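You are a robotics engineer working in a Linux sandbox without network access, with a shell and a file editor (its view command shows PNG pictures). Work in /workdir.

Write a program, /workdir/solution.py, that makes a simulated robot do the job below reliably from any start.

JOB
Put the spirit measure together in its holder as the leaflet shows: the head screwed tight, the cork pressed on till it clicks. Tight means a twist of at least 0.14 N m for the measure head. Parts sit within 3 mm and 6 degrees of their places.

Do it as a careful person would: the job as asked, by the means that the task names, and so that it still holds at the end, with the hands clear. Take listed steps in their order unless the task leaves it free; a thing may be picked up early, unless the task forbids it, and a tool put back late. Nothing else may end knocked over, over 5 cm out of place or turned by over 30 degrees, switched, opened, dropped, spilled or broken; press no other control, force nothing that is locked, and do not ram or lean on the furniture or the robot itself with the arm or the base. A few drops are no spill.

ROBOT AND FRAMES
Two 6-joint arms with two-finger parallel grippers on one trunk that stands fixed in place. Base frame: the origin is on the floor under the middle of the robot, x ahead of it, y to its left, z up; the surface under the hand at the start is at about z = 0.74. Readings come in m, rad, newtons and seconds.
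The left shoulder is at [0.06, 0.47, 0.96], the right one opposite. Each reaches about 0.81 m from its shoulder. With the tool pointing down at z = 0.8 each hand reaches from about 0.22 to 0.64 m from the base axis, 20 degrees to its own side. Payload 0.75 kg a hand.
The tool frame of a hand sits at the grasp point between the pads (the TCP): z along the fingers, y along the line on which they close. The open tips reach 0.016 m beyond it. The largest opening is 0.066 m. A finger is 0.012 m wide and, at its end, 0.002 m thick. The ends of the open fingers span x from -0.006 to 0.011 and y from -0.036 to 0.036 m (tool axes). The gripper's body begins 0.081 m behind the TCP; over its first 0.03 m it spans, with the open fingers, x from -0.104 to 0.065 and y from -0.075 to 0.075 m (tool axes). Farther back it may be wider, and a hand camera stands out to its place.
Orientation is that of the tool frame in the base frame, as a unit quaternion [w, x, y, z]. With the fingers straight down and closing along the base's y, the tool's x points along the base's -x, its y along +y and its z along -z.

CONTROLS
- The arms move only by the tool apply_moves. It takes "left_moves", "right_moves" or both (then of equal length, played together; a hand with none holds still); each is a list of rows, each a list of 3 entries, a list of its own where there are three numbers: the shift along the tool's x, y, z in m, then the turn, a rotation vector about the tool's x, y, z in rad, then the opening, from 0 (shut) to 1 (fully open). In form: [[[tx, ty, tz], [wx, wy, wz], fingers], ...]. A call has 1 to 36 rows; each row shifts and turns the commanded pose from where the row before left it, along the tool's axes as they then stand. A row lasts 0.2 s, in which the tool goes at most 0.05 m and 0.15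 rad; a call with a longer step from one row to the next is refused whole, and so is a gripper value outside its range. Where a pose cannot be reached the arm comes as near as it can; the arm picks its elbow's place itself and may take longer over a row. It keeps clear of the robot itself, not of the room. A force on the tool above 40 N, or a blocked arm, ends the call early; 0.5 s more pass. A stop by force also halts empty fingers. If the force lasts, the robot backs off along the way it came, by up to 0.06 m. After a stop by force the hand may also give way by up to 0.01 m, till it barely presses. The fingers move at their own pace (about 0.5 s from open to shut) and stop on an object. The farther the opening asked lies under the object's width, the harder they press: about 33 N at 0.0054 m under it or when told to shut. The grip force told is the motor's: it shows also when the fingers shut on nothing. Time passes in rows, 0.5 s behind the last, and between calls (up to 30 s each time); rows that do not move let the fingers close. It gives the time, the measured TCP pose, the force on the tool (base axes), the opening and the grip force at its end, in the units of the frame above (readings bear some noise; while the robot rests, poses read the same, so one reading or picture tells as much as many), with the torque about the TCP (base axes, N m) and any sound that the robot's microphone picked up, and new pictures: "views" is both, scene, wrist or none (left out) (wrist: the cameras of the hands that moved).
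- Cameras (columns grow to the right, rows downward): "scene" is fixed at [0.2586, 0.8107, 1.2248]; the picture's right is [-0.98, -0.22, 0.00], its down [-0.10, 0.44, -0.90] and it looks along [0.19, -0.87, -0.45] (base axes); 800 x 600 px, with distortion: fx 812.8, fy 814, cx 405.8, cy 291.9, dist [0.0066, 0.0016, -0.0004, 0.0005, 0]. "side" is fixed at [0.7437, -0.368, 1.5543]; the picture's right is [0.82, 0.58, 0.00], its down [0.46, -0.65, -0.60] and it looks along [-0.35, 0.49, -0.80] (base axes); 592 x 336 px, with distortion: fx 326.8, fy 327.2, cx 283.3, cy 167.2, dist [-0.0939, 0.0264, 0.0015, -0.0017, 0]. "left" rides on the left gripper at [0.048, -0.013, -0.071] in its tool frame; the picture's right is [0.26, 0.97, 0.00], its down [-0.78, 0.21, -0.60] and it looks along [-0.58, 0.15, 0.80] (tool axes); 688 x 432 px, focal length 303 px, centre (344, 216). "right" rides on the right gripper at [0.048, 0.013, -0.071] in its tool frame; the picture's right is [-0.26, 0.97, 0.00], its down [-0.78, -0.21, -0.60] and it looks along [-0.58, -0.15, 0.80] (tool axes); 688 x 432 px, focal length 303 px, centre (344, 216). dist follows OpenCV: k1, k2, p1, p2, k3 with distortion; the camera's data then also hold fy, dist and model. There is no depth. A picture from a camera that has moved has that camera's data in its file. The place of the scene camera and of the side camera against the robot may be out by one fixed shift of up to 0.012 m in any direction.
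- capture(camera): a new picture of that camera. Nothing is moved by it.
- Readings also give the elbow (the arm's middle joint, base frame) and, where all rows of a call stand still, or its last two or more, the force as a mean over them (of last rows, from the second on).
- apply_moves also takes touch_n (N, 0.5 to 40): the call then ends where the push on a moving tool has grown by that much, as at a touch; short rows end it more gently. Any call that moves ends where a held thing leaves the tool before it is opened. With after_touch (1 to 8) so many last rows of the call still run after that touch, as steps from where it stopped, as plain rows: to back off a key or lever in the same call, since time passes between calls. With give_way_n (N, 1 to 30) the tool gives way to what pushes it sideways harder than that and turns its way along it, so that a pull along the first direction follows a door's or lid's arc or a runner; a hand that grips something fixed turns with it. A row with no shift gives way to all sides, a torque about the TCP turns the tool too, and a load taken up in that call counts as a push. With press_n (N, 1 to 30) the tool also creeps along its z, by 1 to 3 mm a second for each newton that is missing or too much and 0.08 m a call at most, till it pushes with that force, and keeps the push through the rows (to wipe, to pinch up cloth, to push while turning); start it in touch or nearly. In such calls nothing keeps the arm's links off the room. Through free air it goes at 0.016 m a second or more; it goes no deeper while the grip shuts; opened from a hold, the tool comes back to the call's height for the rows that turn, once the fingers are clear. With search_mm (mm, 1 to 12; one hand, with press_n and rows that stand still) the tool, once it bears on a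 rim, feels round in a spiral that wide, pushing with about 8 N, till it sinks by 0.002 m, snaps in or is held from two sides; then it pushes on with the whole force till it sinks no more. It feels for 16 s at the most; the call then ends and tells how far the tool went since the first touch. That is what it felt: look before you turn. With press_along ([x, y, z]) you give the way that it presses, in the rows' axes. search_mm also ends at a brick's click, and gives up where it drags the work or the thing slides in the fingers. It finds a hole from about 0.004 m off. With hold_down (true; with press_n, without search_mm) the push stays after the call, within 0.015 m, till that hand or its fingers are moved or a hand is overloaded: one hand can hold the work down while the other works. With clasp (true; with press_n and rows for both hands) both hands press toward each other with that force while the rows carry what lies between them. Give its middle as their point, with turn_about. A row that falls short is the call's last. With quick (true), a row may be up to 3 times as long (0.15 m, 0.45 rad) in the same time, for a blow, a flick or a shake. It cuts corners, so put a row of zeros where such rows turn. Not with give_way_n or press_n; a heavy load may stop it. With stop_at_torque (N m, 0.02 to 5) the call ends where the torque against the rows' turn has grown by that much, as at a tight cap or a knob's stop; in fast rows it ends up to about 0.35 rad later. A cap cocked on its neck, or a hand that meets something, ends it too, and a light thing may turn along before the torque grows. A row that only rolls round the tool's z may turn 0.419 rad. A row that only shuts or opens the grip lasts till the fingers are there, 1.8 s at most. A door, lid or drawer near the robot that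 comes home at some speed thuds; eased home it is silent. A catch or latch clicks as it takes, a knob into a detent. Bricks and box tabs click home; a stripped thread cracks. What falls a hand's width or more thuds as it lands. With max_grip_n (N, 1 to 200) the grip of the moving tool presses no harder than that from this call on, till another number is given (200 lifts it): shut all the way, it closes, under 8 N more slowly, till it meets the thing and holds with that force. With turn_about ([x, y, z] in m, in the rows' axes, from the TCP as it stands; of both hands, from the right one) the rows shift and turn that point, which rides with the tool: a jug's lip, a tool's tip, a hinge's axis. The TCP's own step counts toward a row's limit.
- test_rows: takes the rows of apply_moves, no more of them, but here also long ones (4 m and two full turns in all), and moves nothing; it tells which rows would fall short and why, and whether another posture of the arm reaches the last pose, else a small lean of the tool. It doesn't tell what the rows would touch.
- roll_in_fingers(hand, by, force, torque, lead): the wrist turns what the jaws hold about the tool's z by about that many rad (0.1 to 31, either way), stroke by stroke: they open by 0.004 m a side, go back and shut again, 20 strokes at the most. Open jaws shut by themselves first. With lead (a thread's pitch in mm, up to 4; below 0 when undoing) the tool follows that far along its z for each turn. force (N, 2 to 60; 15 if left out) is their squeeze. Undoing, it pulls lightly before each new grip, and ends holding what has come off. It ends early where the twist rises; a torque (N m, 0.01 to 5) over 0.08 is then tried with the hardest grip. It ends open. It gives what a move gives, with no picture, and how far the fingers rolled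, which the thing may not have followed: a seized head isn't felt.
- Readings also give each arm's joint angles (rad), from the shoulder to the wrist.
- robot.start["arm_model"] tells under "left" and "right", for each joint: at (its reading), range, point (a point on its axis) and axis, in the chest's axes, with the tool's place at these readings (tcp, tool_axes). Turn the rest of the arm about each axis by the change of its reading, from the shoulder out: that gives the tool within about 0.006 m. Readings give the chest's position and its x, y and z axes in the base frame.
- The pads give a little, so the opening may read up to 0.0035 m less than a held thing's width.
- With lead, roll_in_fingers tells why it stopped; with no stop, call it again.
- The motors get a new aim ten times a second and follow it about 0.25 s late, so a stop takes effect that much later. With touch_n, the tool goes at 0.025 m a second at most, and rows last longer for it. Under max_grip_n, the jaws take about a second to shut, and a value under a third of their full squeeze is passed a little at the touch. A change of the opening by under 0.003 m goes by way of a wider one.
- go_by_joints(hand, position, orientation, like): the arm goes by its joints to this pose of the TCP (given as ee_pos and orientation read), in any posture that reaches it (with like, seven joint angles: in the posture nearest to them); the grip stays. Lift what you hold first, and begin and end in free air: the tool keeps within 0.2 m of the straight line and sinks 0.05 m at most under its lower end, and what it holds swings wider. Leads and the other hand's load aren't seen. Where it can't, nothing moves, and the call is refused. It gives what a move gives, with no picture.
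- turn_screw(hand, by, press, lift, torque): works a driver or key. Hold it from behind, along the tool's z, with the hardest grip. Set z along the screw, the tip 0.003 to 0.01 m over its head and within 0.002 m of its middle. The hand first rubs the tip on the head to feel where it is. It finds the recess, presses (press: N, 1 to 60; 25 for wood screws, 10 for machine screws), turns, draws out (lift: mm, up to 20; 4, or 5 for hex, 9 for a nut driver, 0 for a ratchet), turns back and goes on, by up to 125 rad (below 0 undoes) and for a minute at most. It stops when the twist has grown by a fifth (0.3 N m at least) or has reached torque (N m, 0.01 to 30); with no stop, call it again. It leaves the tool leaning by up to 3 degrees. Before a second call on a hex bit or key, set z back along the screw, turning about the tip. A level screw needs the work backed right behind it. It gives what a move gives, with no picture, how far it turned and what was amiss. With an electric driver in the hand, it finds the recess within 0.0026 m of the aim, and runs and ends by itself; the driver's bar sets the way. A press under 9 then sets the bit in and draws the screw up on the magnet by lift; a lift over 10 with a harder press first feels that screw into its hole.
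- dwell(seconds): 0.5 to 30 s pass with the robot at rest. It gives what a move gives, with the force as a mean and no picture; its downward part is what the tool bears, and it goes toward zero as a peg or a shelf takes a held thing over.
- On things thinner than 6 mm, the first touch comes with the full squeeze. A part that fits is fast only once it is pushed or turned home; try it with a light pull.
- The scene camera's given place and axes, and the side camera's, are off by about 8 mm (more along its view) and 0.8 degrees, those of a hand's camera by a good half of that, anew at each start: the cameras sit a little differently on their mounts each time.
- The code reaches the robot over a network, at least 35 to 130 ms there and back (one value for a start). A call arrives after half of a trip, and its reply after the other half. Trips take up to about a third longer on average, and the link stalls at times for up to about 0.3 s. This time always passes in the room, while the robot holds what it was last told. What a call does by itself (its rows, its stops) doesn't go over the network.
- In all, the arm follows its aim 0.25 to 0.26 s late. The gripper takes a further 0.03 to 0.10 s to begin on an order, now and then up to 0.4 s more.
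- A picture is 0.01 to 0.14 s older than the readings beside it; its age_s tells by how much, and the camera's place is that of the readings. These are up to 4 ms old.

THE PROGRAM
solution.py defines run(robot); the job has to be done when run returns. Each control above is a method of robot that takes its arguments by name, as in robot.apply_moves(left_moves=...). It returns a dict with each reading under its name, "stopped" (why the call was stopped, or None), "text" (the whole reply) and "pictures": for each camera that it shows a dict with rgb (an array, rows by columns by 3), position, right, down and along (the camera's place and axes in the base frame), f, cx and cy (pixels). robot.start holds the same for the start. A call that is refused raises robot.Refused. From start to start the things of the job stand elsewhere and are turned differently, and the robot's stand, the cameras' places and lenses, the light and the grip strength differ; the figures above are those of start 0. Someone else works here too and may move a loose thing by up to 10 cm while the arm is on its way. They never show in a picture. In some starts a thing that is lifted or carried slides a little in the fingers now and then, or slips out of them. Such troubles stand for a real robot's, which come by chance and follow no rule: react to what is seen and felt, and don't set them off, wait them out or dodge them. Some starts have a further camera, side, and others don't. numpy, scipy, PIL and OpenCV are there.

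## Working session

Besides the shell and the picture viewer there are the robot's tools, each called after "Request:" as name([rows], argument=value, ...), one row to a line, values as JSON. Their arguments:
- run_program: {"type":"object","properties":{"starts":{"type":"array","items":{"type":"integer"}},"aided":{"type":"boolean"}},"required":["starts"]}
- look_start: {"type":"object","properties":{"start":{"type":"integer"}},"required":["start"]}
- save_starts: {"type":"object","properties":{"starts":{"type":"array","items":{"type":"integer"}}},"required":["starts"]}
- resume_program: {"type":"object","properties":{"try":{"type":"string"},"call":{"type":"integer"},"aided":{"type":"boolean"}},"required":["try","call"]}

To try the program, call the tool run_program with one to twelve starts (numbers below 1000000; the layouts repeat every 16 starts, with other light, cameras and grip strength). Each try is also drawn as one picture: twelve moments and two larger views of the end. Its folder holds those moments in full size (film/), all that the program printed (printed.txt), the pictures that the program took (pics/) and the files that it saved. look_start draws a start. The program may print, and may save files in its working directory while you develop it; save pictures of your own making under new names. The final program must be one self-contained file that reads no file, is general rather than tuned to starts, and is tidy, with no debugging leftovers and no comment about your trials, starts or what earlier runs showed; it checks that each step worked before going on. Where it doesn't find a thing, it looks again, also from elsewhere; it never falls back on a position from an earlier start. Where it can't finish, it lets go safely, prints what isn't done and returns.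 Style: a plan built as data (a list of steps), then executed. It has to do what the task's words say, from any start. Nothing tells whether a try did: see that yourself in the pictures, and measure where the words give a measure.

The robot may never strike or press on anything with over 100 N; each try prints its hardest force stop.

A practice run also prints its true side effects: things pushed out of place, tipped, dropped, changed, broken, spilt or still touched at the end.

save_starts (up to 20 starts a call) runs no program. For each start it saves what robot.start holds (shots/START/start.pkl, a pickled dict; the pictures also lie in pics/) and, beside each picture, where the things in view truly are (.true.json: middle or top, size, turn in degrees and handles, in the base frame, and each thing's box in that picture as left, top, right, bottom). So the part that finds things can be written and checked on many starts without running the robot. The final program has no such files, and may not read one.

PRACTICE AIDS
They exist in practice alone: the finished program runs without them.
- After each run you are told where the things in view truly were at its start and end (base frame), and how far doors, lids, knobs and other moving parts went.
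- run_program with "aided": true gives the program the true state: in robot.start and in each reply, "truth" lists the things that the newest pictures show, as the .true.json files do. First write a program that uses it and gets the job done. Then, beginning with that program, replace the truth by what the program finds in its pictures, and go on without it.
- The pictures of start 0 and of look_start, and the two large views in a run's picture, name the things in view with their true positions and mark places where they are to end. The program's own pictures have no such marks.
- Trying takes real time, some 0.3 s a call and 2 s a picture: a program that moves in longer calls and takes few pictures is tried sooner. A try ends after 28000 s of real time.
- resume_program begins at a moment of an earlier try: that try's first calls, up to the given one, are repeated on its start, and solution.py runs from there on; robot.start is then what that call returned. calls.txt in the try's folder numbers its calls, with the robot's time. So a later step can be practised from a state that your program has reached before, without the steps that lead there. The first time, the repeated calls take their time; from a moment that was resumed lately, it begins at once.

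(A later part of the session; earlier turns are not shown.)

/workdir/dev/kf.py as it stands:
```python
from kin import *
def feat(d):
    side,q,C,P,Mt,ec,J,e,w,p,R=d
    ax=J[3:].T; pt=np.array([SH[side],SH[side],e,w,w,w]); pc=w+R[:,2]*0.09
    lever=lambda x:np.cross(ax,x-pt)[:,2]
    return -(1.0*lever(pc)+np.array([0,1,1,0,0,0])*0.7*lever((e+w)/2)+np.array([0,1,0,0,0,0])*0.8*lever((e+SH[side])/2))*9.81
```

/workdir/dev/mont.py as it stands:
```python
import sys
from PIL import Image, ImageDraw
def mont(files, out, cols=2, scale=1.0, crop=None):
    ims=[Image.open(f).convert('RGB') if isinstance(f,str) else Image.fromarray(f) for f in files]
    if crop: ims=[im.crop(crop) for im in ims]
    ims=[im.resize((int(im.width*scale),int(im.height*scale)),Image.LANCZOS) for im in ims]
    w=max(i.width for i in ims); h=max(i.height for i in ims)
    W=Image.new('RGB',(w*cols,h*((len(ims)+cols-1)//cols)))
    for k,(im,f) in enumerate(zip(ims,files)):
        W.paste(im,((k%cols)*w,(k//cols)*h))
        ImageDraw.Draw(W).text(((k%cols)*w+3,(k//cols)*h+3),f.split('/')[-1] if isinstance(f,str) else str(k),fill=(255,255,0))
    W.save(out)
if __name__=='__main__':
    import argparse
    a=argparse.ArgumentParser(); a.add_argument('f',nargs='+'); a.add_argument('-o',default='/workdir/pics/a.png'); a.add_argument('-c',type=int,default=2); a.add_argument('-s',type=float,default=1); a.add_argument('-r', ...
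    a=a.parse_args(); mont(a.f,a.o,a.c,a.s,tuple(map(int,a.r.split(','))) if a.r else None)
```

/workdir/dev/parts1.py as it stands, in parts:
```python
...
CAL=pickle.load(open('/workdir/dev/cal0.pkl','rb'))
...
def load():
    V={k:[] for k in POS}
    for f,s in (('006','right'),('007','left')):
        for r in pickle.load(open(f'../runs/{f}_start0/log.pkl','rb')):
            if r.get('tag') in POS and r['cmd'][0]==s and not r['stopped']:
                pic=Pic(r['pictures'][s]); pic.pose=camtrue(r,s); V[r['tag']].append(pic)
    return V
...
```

View /workdir/pics/a.png

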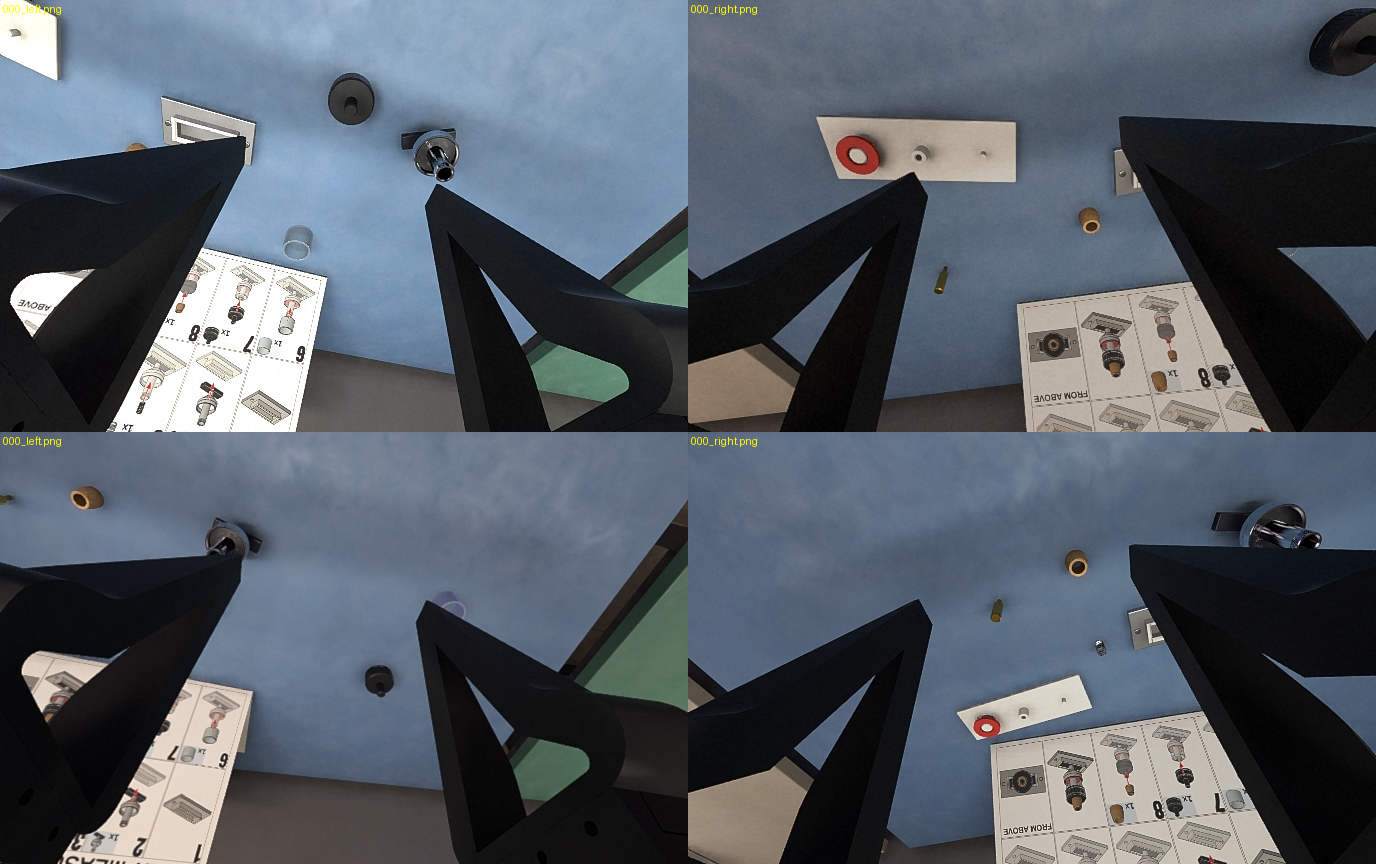

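View /workdir/pics/b.png

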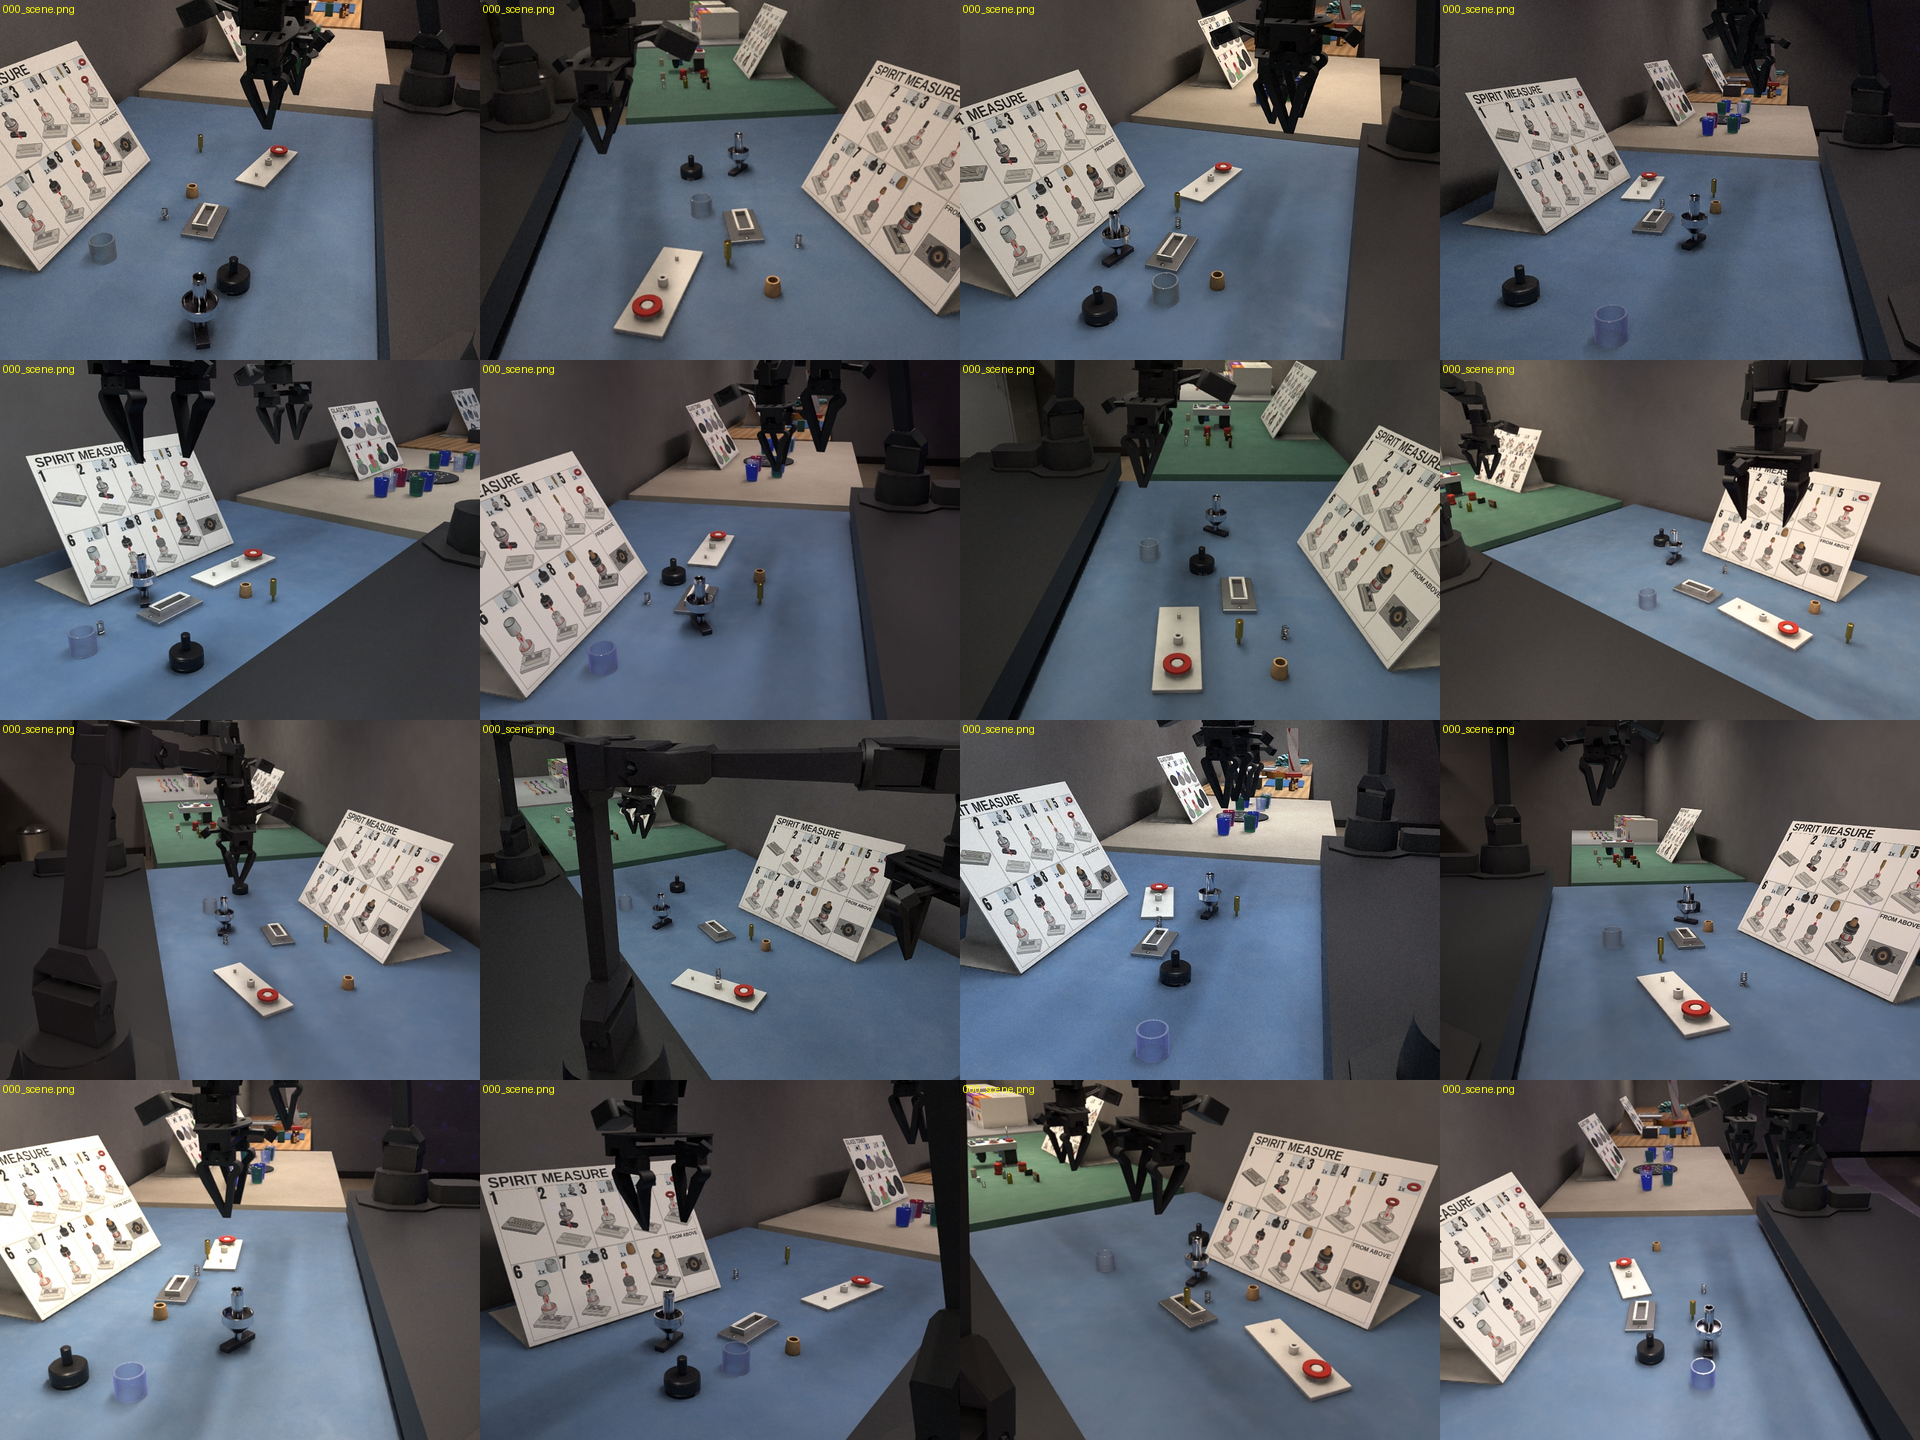

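```bash
cd /workdir; python - <<'E'
import pickle,json,glob,numpy as np
for s in range(16):
    d={}
    for f in glob.glob(f'/workdir/shots/{s}/pics/*.true.json'):
        j=json.load(open(f))
        for t in j['things']:
            d[t['name']]=t
    st=pickle.load(open(f'/workdir/shots/{s}/start.pkl','rb'))
    print(s,list(st['pictures']),st['left_ee_pos'],st['right_ee_pos'])
    print('   ',' '.join(f"{k.split()[-1]}({v['centre'][0]:.3f},{v['centre'][1]:.3f}"+(f",{v['yaw']:.0f}" if k.split()[-1] in('body','board') else '')+')' for k,v in d.items()))
print(st['arm_model']['left'])
print(st['text'])
E
cat dev/kinfit2.py; cat dev/fric.py
```

```text
0 ['scene', 'right', 'left', 'side'] [0.3505, 0.2288, 1.0258] [0.3497, -0.0544, 0.9788]
    body(0.409,0.341,-67) spring(0.558,0.085) plunger(0.582,-0.217) seal(0.395,-0.237) chamber(0.614,0.220) head(0.389,0.236) cork(0.536,-0.010) board(0.409,-0.177,-103)
1 ['scene', 'right', 'left', 'side'] [0.3181, 0.1559, 1.0505] [0.3307, -0.1253, 0.9917]
    body(0.565,0.283,50) spring(0.614,-0.045) plunger(0.486,-0.081) seal(0.359,-0.185) chamber(0.461,0.096) head(0.455,0.275) cork(0.542,-0.160) board(0.381,-0.128,-111)
2 ['scene', 'right', 'left', 'side'] [0.2653, 0.1177, 1.072] [0.3297, -0.1275, 0.9991]
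    body(0.568,0.023,73) spring(0.504,-0.106) plunger(0.527,-0.163) seal(0.490,-0.378) chamber(0.444,0.097) head(0.523,0.163) cork(0.376,0.043) board(0.503,-0.317,-102)
3 ['scene', 'right', 'left', 'side'] [0.3493, 0.2304, 1.0816] [0.3403, -0.0969, 1.0106]
    body(0.432,0.109,-108) spring(0.538,-0.068) plunger(0.438,-0.173) seal(0.623,-0.265) chamber(0.479,0.424) head(0.640,0.358) cork(0.419,-0.071) board(0.619,-0.203,-86)
4 ['scene', 'right', 'left', 'side'] [0.2769, 0.0877, 1.0747] [0.4326, -0.3562, 1.0305]
    body(0.549,-0.067,-38) spring(0.510,0.059) plunger(0.354,-0.214) seal(0.508,-0.349) chamber(0.486,0.107) head(0.335,0.031) cork(0.411,-0.202) board(0.510,-0.287,-92) leaflet(0.706,-0.194)
5 ['scene', 'right', 'left', 'side'] [0.2648, 0.1193, 1.0822] [0.3403, -0.0972, 1.0039]
    body(0.449,0.067,-54) spring(0.572,0.006) plunger(0.359,-0.032) seal(0.511,-0.340) chamber(0.564,0.211) head(0.552,-0.099) cork(0.374,-0.133) board(0.511,-0.278,-90)
6 ['scene', 'right', 'left', 'side'] [0.3352, 0.1133, 0.9854] [0.3341, -0.1177, 1.018]
    body(0.449,0.253,-38) spring(0.547,-0.142) plunger(0.471,-0.157) seal(0.377,-0.226) chamber(0.303,0.133) head(0.415,0.080) cork(0.525,-0.227) board(0.376,-0.164,-89)
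7 ['scene', 'right', 'left', 'side'] [0.3243, 0.7166, 0.9776] [0.3184, -0.1546, 1.0339]
    body(0.588,0.241,-169) spring(0.615,0.086) plunger(0.502,-0.272) seal(0.451,-0.167) chamber(0.362,0.137) head(0.664,0.353) cork(0.576,-0.177) board(0.461,-0.106,-99)
8 ['scene', 'right', 'left', 'side'] [0.3884, 0.2138, 1.0328] [0.3325, -0.1207, 0.9803]
    body(0.357,0.141,-117) spring(0.346,0.073) plunger(0.586,0.021) seal(0.374,-0.207) chamber(0.344,0.287) head(0.461,0.415) cork(0.550,-0.188) board(0.355,-0.148,-72) leaflet(0.732,0.098)
9 ['scene', 'right', 'left', 'side'] [0.3685, 0.271, 0.9847] [0.3593, -0.678, 1.0585]
    body(0.371,0.145,24) spring(0.372,-0.177) plunger(0.538,-0.054) seal(0.385,-0.262) chamber(0.320,0.312) head(0.515,0.362) cork(0.545,-0.113) glass(0.530,-0.970)
10 ['scene', 'right', 'left', 'side'] [0.3438, 0.0861, 1.0335] [0.3527, -0.2243, 0.9971]
    body(0.413,-0.148,80) spring(0.501,-0.059) plunger(0.354,-0.153) seal(0.560,-0.249) chamber(0.387,0.336) head(0.409,0.146) cork(0.421,-0.215) board(0.543,-0.189,-74)
11 ['scene', 'right', 'left', 'side'] [0.3389, 0.2452, 1.0858] [0.2859, -0.0505, 1.0506]
    body(0.519,0.225,-46) spring(0.519,-0.163) plunger(0.402,-0.024) seal(0.405,-0.262) chamber(0.318,0.083) head(0.564,0.334) cork(0.554,0.144) board(0.394,-0.201,-80)
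12 ['scene', 'right', 'left', 'side'] [0.3909, 0.1475, 0.9787] [0.3288, -0.1301, 1.0595]
    body(0.386,0.111,-124) spring(0.512,-0.160) plunger(0.504,-0.235) seal(0.479,-0.348) chamber(0.507,0.254) head(0.602,0.233) cork(0.532,0.038) board(0.475,-0.286,-87)
13 ['scene', 'right', 'left', 'side'] [0.4655, 0.3077, 0.9913] [0.2794, -0.079, 1.082]
    body(0.556,0.204,-79) spring(0.659,-0.130) plunger(0.620,-0.299) seal(0.407,-0.248) chamber(0.422,0.201) head(0.449,0.294) cork(0.380,0.102) board(0.419,-0.188,-102) leaflet(0.776,0.136)
14 ['scene', 'right', 'left', 'side'] [0.3856, 0.162, 0.9804] [0.3709, -0.1928, 0.9971]
    body(0.567,-0.020,-153) spring(0.535,-0.107) plunger(0.477,-0.124) seal(0.532,-0.388) chamber(0.436,0.139) head(0.684,0.147) cork(0.616,-0.142) board(0.545,-0.327,-102) leaflet(0.770,-0.124)
15 ['scene', 'right', 'left', 'side'] [0.2782, 0.0836, 1.078] [0.3129, -0.1661, 1.0413]
    body(0.393,0.090,85) spring(0.389,-0.122) plunger(0.419,-0.010) seal(0.593,-0.255) chamber(0.410,0.180) head(0.502,0.109) cork(0.512,-0.373) board(0.575,-0.196,-73)
{'at': [1.05645, 0.31922, 0.0, 1.07879, 0.00105, 1.75598, 1.05592], 'range': [[-3.05433, 3.05433], [-1.81514, 1.22173], [0.0, 0.0], [0.03491, 3.10669], [-3.05433, 3.05433], [-1.8326, 2.19911], [-3.05433, 3.05433]], 'point': [[0.06, 0.47, -0.0481], [0.06, 0.47, 0.0], [0.06, 0.47, 0.0], [0.1341, 0.3388, 0.2662], [0.2311, 0.1673, 0.3005], [0.2795, 0.0815, 0.3177], [0.2788, 0.0826, 0.213]], 'axis': [[0.0, 0.0, -1.0], [0.8706, 0.4919, 0.0], [0.0, 0.0, 0.0], [0.8706, 0.4919, 0.0], [-0.4846, 0.8577, -0.1719], [0.8707, 0.4918, -0.0011], [0.0071, -0.0103, 0.9999]], 'slides': [False, False, False, False, False, False, False], 'tcp': [0.2782, 0.0836, 0.118], 'tool_axes': [[-1.0, 0.0, 0.0063], [0.0001, 0.9999, 0.0103], [-0.0063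, 0.0103, -0.9999]]}
time: 0.0
left_ee_pos: [0.2782, 0.0836, 1.078]
left_orientation: [-0.003, 0.0, 1.0, 0.005]
left_contact_force: [-0.2, 0.0, -0.8]
left_moment: [0.02, 0.04, 0.01]
left_grip_width: 0.066
left_grip_force: 0.1
left_joint angles: [1.056, 0.319, 0.0, 1.079, 0.002, 1.756, 1.056]
left_elbow: [0.1339, 0.3391, 1.226]
right_ee_pos: [0.3129, -0.1661, 1.0413]
right_orientation: [-0.003, -0.001, 1.0, -0.004]
right_contact_force: [0.7, -0.5, -0.2]
right_moment: [0.02, -0.04, -0.01]
right_grip_width: 0.066
right_grip_force: 0.0
right_joint angles: [0.876, 0.129, 0.0, 1.473, 0.0, 1.552, 0.873]
right_elbow: [0.122, -0.395, 1.25]
chest position: [0.0, 0.0, 0.96]
chest axes: [[1.0, 0.0, 0.0], [0.0, 1.0, 0.0], [0.0, 0.0, 1.0]]
from regauge import *
import kf
res=pickle.load(open('hold1.pkl','rb')); poses,H=pickle.load(open('hold2.pkl','rb')); H=H@tw([-0.0003,-0.0004,0.0001,-0.0023,-0.0075,-0.0016])
D=[]
for (side,r,*_),P in zip(res,poses):
    q=readq(r,side); p,R,J,e,w=fk(q,side,True); D.append((side,q,inv(T(R,p))@cam_pose(r['pictures'][side]),inv(H)@P,kf.feat((side,q,0,0,0,0,J,e,w,p,R)),ik(r['cmd'][1],r['cmd'][2],side)-q))
Mt={s:tw(np.mean([untw(d[2]) for d in D if d[0]==s],0)) for s in ('left','right')}
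def f(x,use):
    out=[]
    for side,q,M,B,tau,ec in D:
        y=x[6:36] if side=='left' else x[36:66]
        p,R=fk(q+y[:6]+use['sag']*y[12:18]*tau+use['lash']*y[24:30]*np.tanh(ec/.004),side); A=T(R,p)@(Mt[side] if use['mean'] else M)@tw(y[6:12])
        A=T(None,SH[side])@tw(y[18:24]*use['base'])@T(None,-SH[side])@A
        B=B.copy(); B[:3,3]*=1+x[3]; B=T(mat(np.r_[x[4:6]*use['tilt'],x[2]]),[x[0],x[1],0.74])@B
        out.append(np.r_[(B[:3,3]-A[:3,3])*1e3,np.degrees(rv(B[:3,:3]@A[:3,:3].T))*5])
    return np.r_[np.ravel(out),x[4:6]/.05*.5,x[6:]/np.tile([.05]*6+[.006]*3+[.01]*3+[.01]*6+[.005]*3+[.02]*3+[.01]*6,2)*0.5]
for u in ('base',):
    use={k:k in u for k in ('sag','tilt','base','lash','mean')}
    F=least_squares(f,np.r_[0.487,0.08,np.zeros(64)],args=(use,),max_nfev=5); x=F.x; print('==',u,np.sqrt((F.fun[:360].reshape(-1,6)**2).mean(0))/[1,1,1,5,5,5],x[:6])
    for y in (x[6:36],x[36:]): print('   ',np.degrees(y[:6]).round(2),(y[6:9]*1e3).round(1),np.degrees(y[9:12]).round(2),'sag',(y[12:18]*1e3).round(1) if use['sag'] else '',(y[18:24]*1e3).round(1) if use['base'] else '',(y[24:]*1e3).round(1) if use['lash'] else '')
pickle.dump({'left':x[6:36],'right':x[36:],'H':x[:3],'Mt':Mt},open('cal0.pkl','wb'))
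from kin import *
import pickle, kf, sys
L=pickle.load(open('../runs/004_start0/log.pkl','rb')); prev={}
rows={'left':[],'right':[]}
for r in L:
    s,cp,cR=r['cmd']; qm=ik(np.array(r[s+'_ee_pos']),qmat(r[s+'_orientation']),s); qc=ik(cp,cR,s)
    if qm is None: continue
    tau=kf.feat((s,qm,0,0,0,0)+(lambda p,R,J,e,w:(J,e,w,p,R))(*fk(qm,s,True)))
    if s in prev: rows[s].append((qc-qm,qm-prev[s],tau,qm))
    prev[s]=qm
for s in rows:
    E,D,Tq,Q=[np.array(a) for a in zip(*rows[s])]
    for j in range(6):
        ok=abs(D[:,j])>0.03; sg=np.sign(D[ok,j]); t=Tq[ok,j]
        A=np.c_[sg*0+1,sg]; c=np.linalg.lstsq(A,E[ok,j]*1e3,rcond=None)[0]; r=E[ok,j]*1e3-A@c
        A2=np.c_[sg*0+1,sg,t,sg*abs(t)]; c2=np.linalg.lstsq(A2,E[ok,j]*1e3,rcond=None)[0]; r2=E[ok,j]*1e3-A2@c2
        print(s,j,ok.sum(),'tau',np.round([t.min(),t.max()],1),np.round(c,1),'rms',r.std().round(1),'|',np.round(c2,2),'rms',r2.std().round(1))
    for j in (1,2):
        o=np.argsort(D[:,j]); print(j,[(round(D[i,j],2),round(E[i,j]*1e3),round(Tq[i,j],1)) for i in o][::2].__repr__().replace('np.float64',''))
```

```bash
cd /workdir; python - <<'E'
import pickle,sys
sys.path.insert(0,'dev')
from mont import mont
L=pickle.load(open('runs/006_start0/log.pkl','rb'))
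ims=[]
for r in L:
    if r.get('tag')=='fingers':
        for s in r['pictures']:
            if s==r['cmd'][0]: ims.append(r['pictures'][s]['rgb']); print(s,r[s+'_grip_width'])
mont(ims,'pics/a.png',3,0.9)
E
```

```text
left 0.0661
left 0.0501
left 0.033
left 0.0171
left 0.0059
left 0.0
left 0.0661
right 0.0661
right 0.0501
right 0.033
right 0.0171
right 0.0059
right 0.0
right 0.0655
```

View /workdir/pics/a.png

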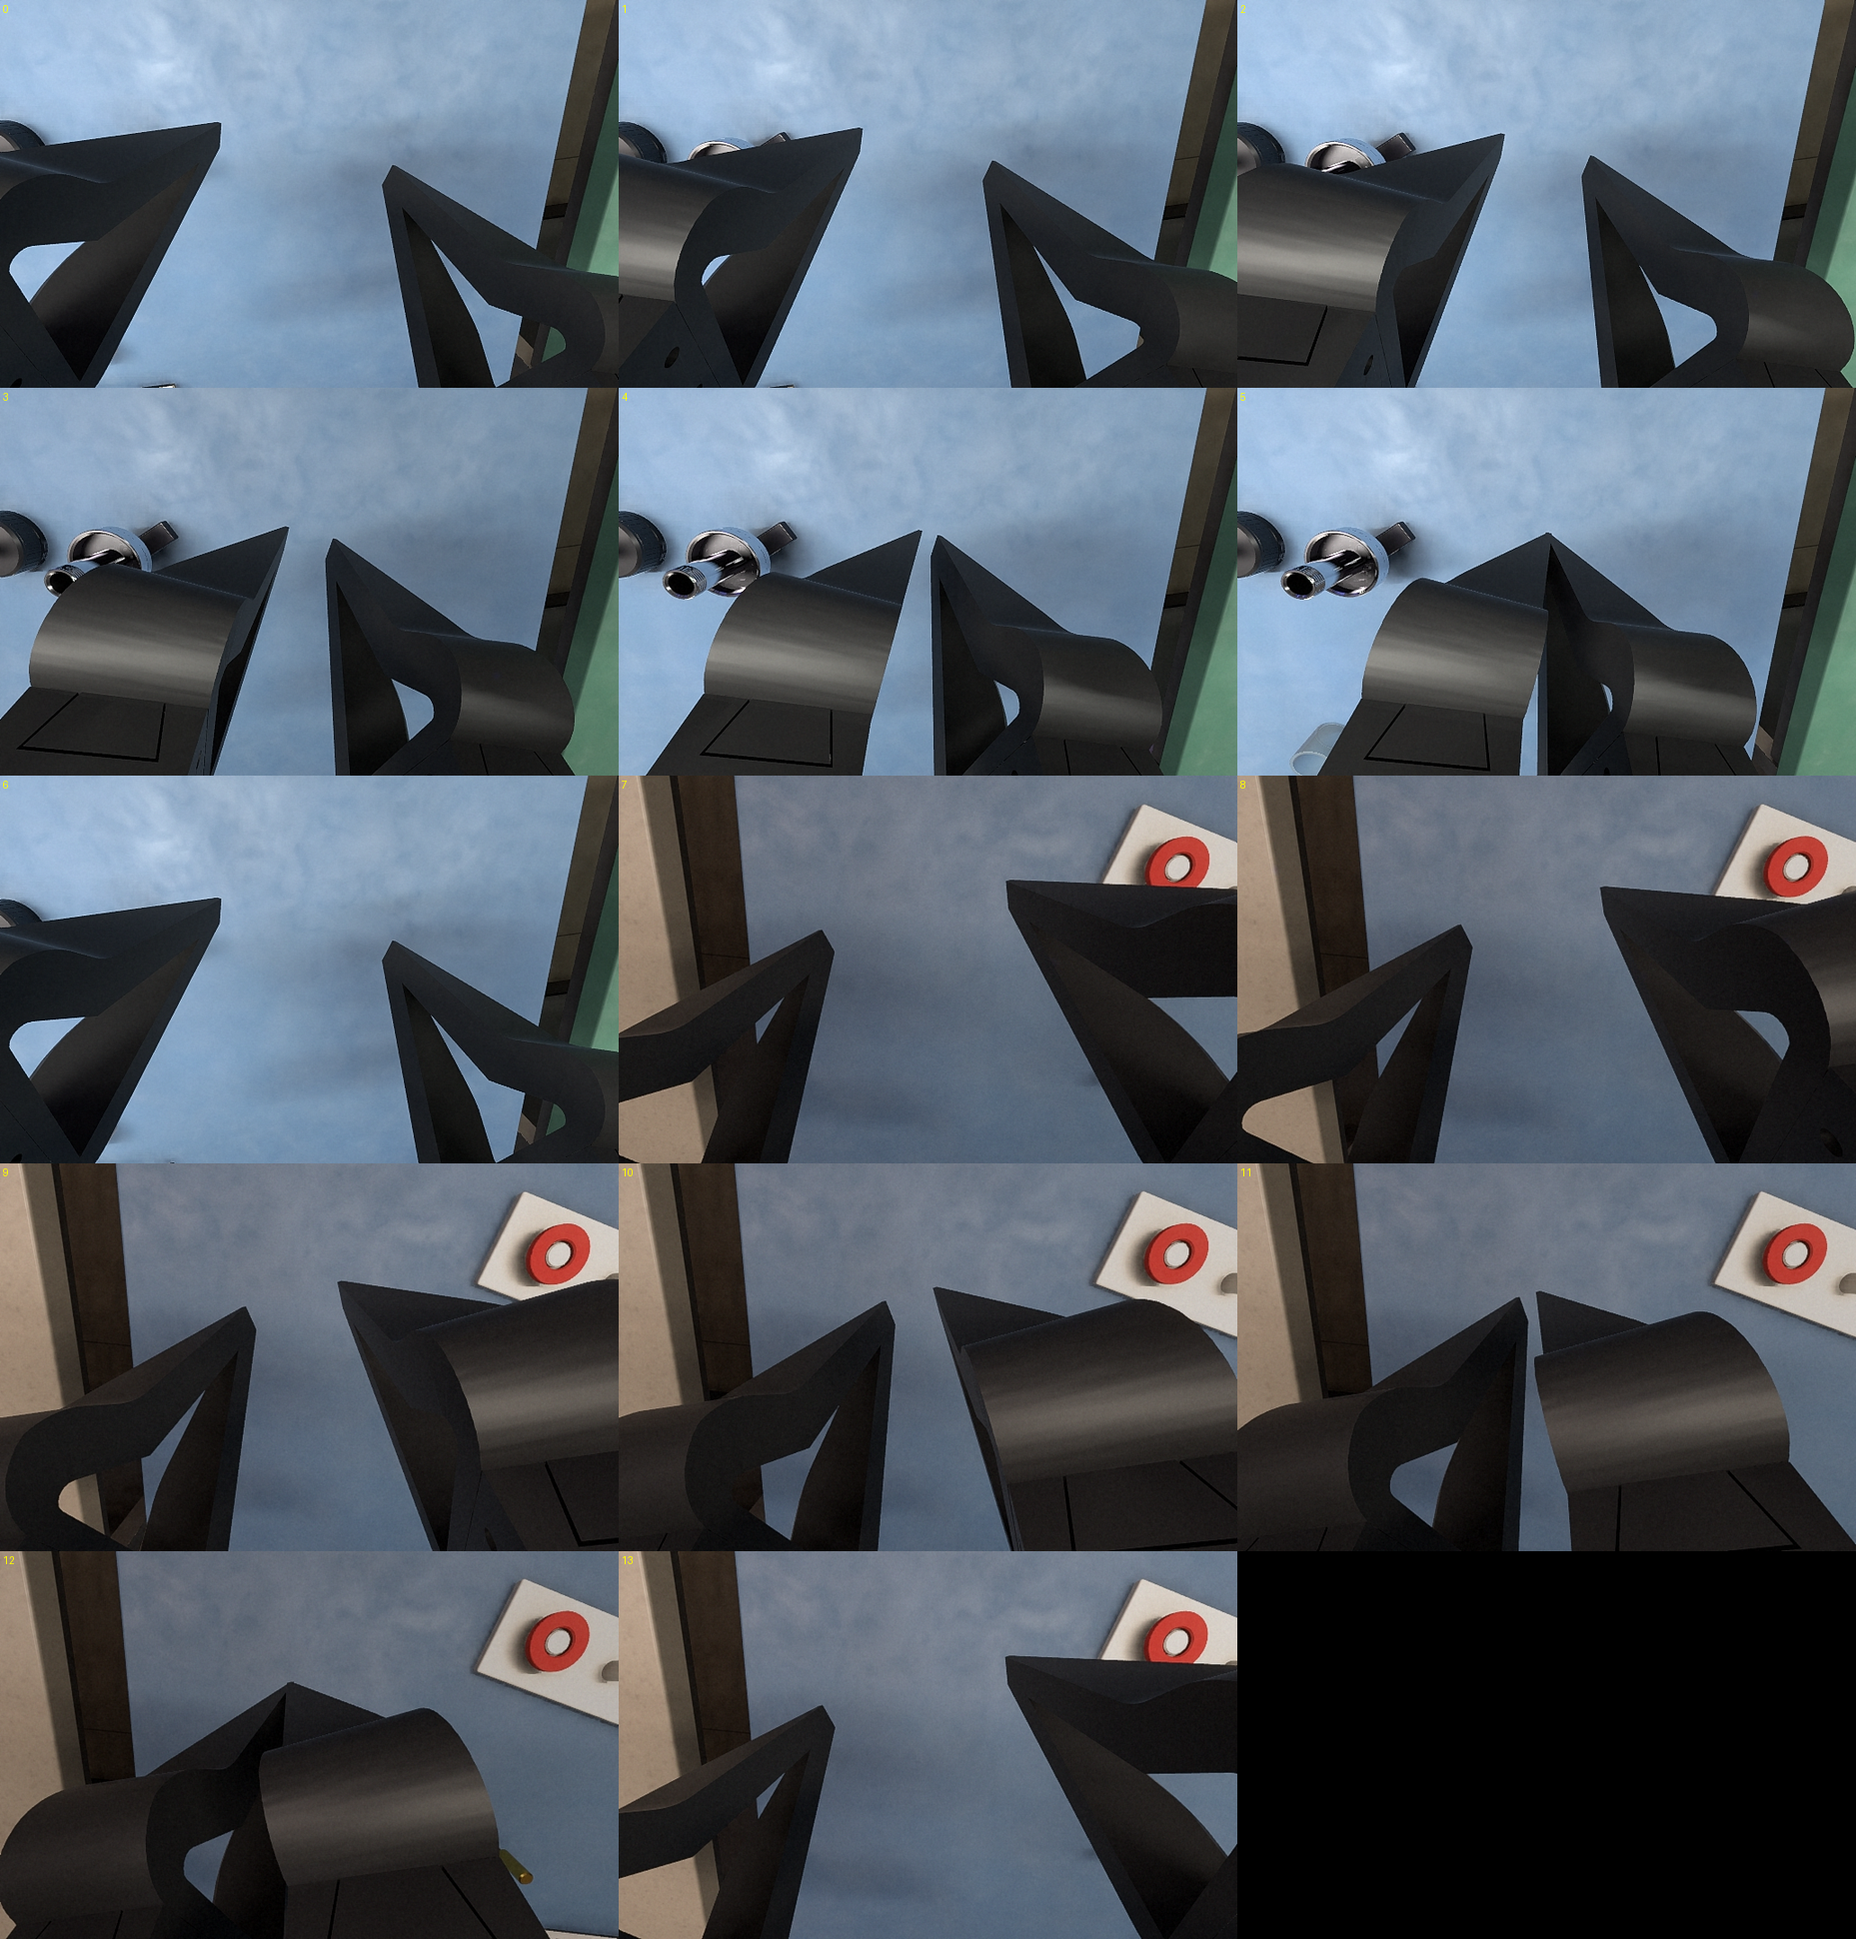

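```bash
cd /workdir; python - <<'E'
import pickle,sys,cv2,numpy as np
sys.path.insert(0,'dev')
from mont import mont
L=[r for r in pickle.load(open('runs/006_start0/log.pkl','rb')) if r.get('tag')=='fingers']
ims=[]
for i in (0,2,4):
    r=L[i]; s=r['cmd'][0]; im=r['pictures'][s]['rgb']; im=(255*(im/255.)**0.5).astype(np.uint8)
    im=cv2.resize(im,None,fx=1.4,fy=1.4,interpolation=cv2.INTER_CUBIC)
    ims.append(im)
r=L[0]; im=r['pictures']['left']['rgb']; im=(255*(im/255.)**0.5).astype(np.uint8)
a=cv2.resize(im[120:220,180:260],None,fx=6,fy=6,interpolation=cv2.INTER_CUBIC); b=cv2.resize(im[170:270,410:490],None,fx=6,fy=6,interpolation=cv2.INTER_CUBIC)
ims.append(np.hstack([a,b]))
mont(ims,'pics/a.png',2,1)
print({k:v for k,v in r['pictures']['left'].items() if k!='rgb'})
for s in range(4):
    st=pickle.load(open(f'shots/{s}/start.pkl','rb'))
    print([(k,p['rgb'].shape,p['f'],p['cx'],p['cy'],p.get('dist')) for k,p in st['pictures'].items()])
E
```

```text
{'position': array([0.3769, 0.4757, 0.9858]), 'right': array([0.1478, 0.9856, 0.0816]), 'down': array([ 0.9381, -0.1658,  0.3043]), 'along': array([ 0.3133,  0.0316, -0.9491]), 'f': 303.2, 'cx': 344.0, 'cy': 216.0, 'age_s': 0.026}
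[('scene', (600, 800, 3), 812.8, 405.8, 291.9, array([ 0.0066,  0.0016, -0.0004,  0.0005,  0.    ])), ('right', (432, 688, 3), 303.2, 344.0, 216.0, None), ('left', (432, 688, 3), 303.2, 344.0, 216.0, None), ('side', (336, 592, 3), 326.8, 283.3, 167.2, array([-0.0939,  0.0264,  0.0015, -0.0017,  0.    ]))]
[('scene', (600, 800, 3), 780.7, 405.8, 291.9, array([ 0.0066,  0.0016, -0.0004,  0.0005,  0.    ])), ('right', (432, 688, 3), 303.2, 344.0, 216.0, None), ('left', (432, 688, 3), 303.2, 344.0, 216.0, None), ('side', (336, 592, 3), 340.7, 283.3, 167.2, array([-0.0939,  0.0264,  0.0015, -0.0017,  0.    ]))]
[('scene', (600, 800, 3), 764.8, 405.8, 291.9, array([ 0.0066,  0.0016, -0.0004,  0.0005,  0.    ])), ('right', (432, 688, 3), 303.2, 344.0, 216.0, None), ('left', (432, 688, 3), 303.2, 344.0, 216.0, None), ('side', (336, 592, 3), 431.6, 283.3, 167.2, array([-0.0939,  0.0264,  0.0015, -0.0017,  0.    ]))]
[('scene', (600, 800, 3), 820.0, 405.8, 291.9, array([ 0.0066,  0.0016, -0.0004,  0.0005,  0.    ])), ('right', (432, 688, 3), 303.2, 344.0, 216.0, None), ('left', (432, 688, 3), 303.2, 344.0, 216.0, None), ('side', (336, 592, 3), 325.2, 283.3, 167.2, array([-0.0939,  0.0264,  0.0015, -0.0017,  0.    ]))]
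```

View /workdir/pics/a.png

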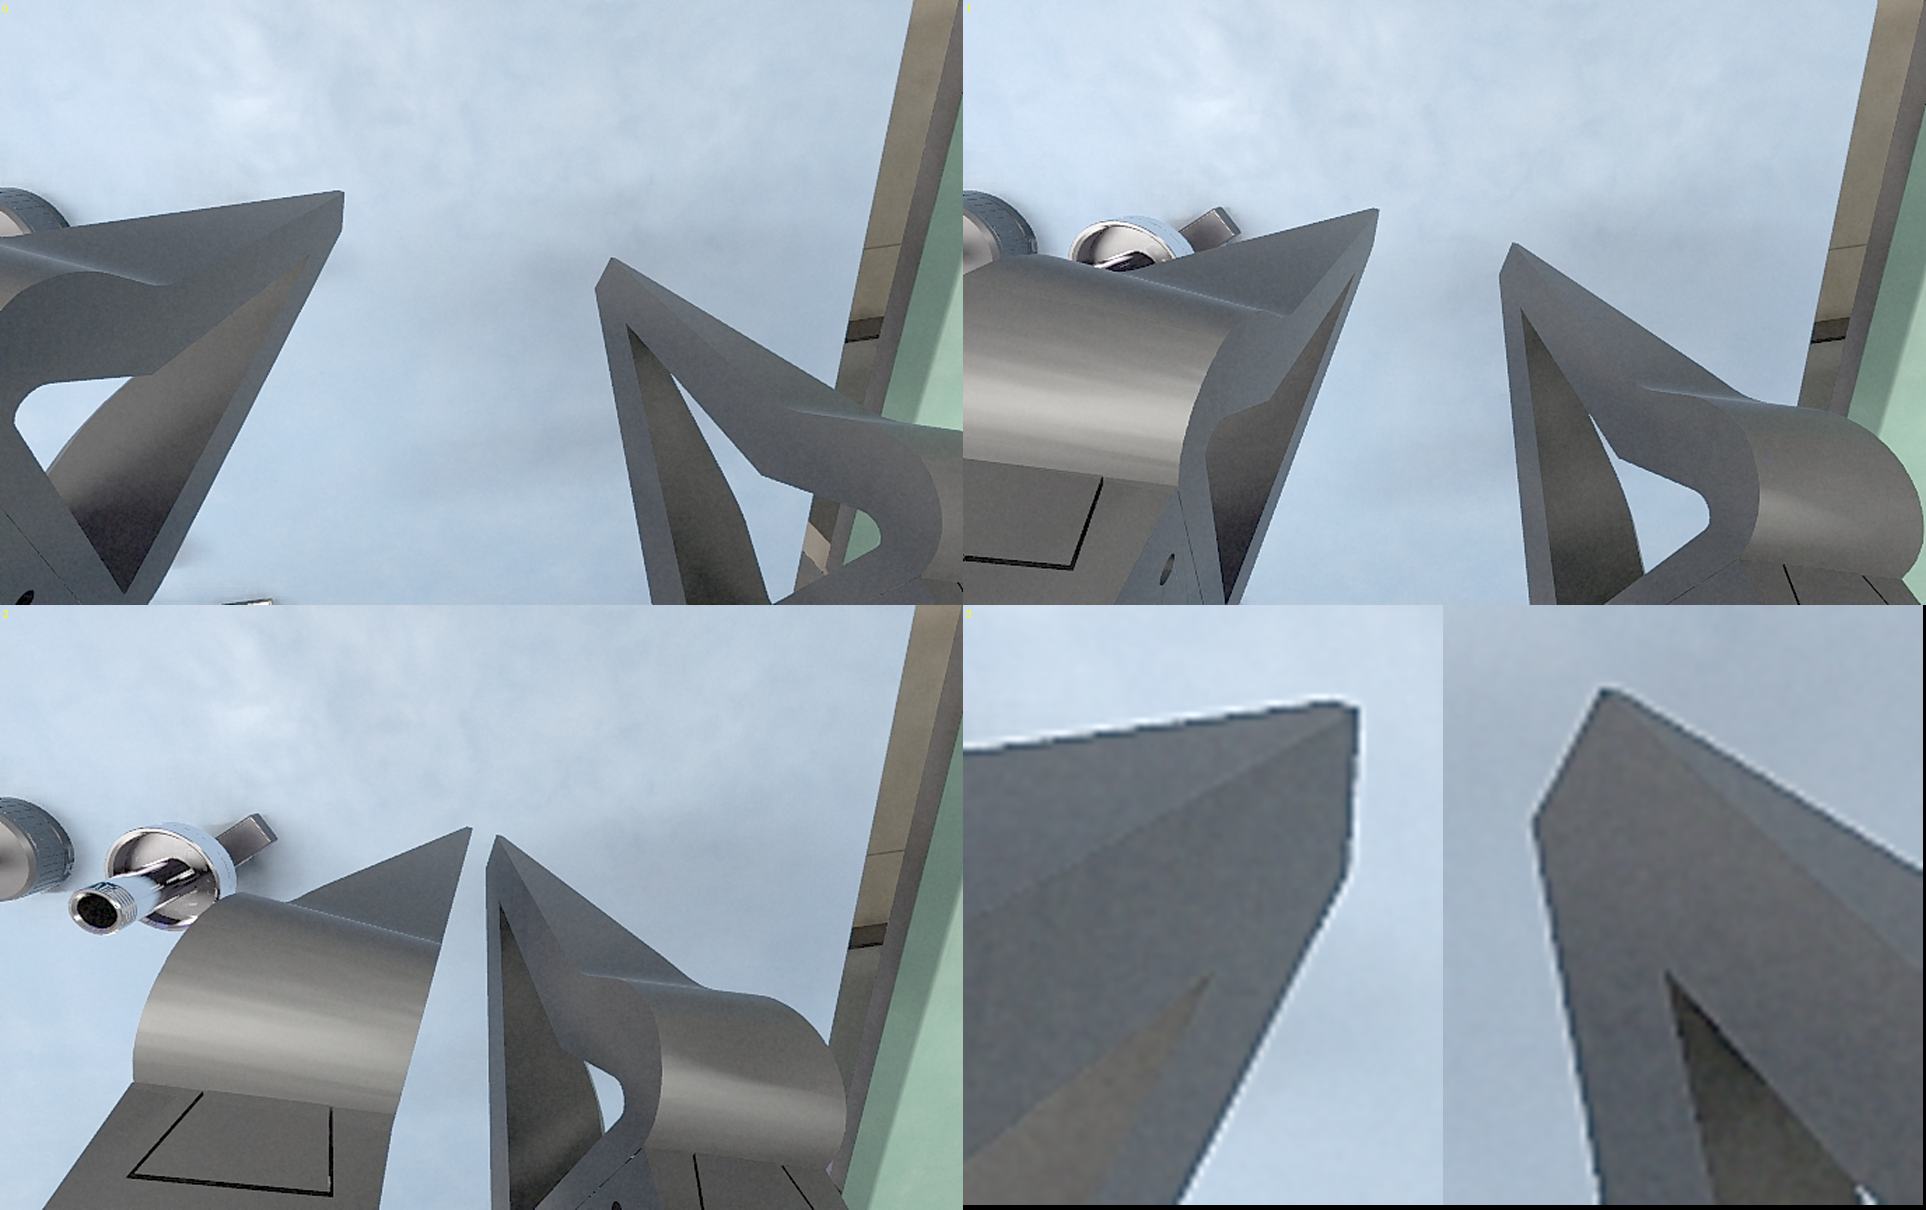

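```bash
cd /workdir/dev; cat > fing1.py <<'E'
from parts1 import *
L=[r for r in pickle.load(open('../runs/006_start0/log.pkl','rb')) if r.get('tag')=='fingers']
r=L[0]; pic=Pic(r['pictures']['left']); C=CAL['Mt']['left']@tw(CAL['left'][6:12])
def ray(u,v): d=C[:3,:3]@np.array([(u-344)/303.2,(v-216)/303.2,1]); return C[:3,3],d
def tri(a,b):
    # symmetric point: a on the -y finger, b on the +y finger
    (o,d),(o2,d2)=ray(*a),ray(*b); m=np.array([1,-1,1]); t=np.linalg.lstsq(np.c_[d*m,-d2],o2-o*m,rcond=None)[0]
    return ((o+t[0]*d)*m*1e3).round(1),((o2+t[1]*d2)*1e3).round(1)
print(C[:3,3])
print('A',tri((245.7,137.2),(436.7,183.8))); print('B',tri((244.5,164.5),(424.8,205.8)))
print('win apex',tri((180+(1215-963)/6,120+(970-605)/6),(410+(1665-1443)/6,170+(970-605)/6)))
print('notch',tri((153/1.4,375/1.4),(762/1.4,475/1.4)))
print('fillet',tri((175/1.4,286/1.4),(790/1.4,410/1.4)))
for a in ((105.7,432),(465.7,432)):
    o,d=ray(*a); t=(np.sign(a[0]-300)*0.033-o[1])/d[1]; print((o+t*d)*1e3)
E
python fing1.py
```

```text
[ 0.0533 -0.0136 -0.0752]
A (array([ 6.6, 34.7, 21.5]), array([ 6.4, 34.7, 21.4]))
B (array([-3.5, 34.3, 20.9]), array([-3.6, 34.3, 20.9]))
win apex (array([ 0.3, 36.3,  2.5]), array([-0.1, 36.3,  2.3]))
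notch (array([  8.5,  40.9, -40.8]), array([  8.5,  40.9, -40.9]))
fillet (array([ 20.3,  38.2, -38.2]), array([ 19.9,  38.1, -38.6]))
[ -3.4359 -33.     -59.2571]
[-15.9062  33.     -50.2149]
```

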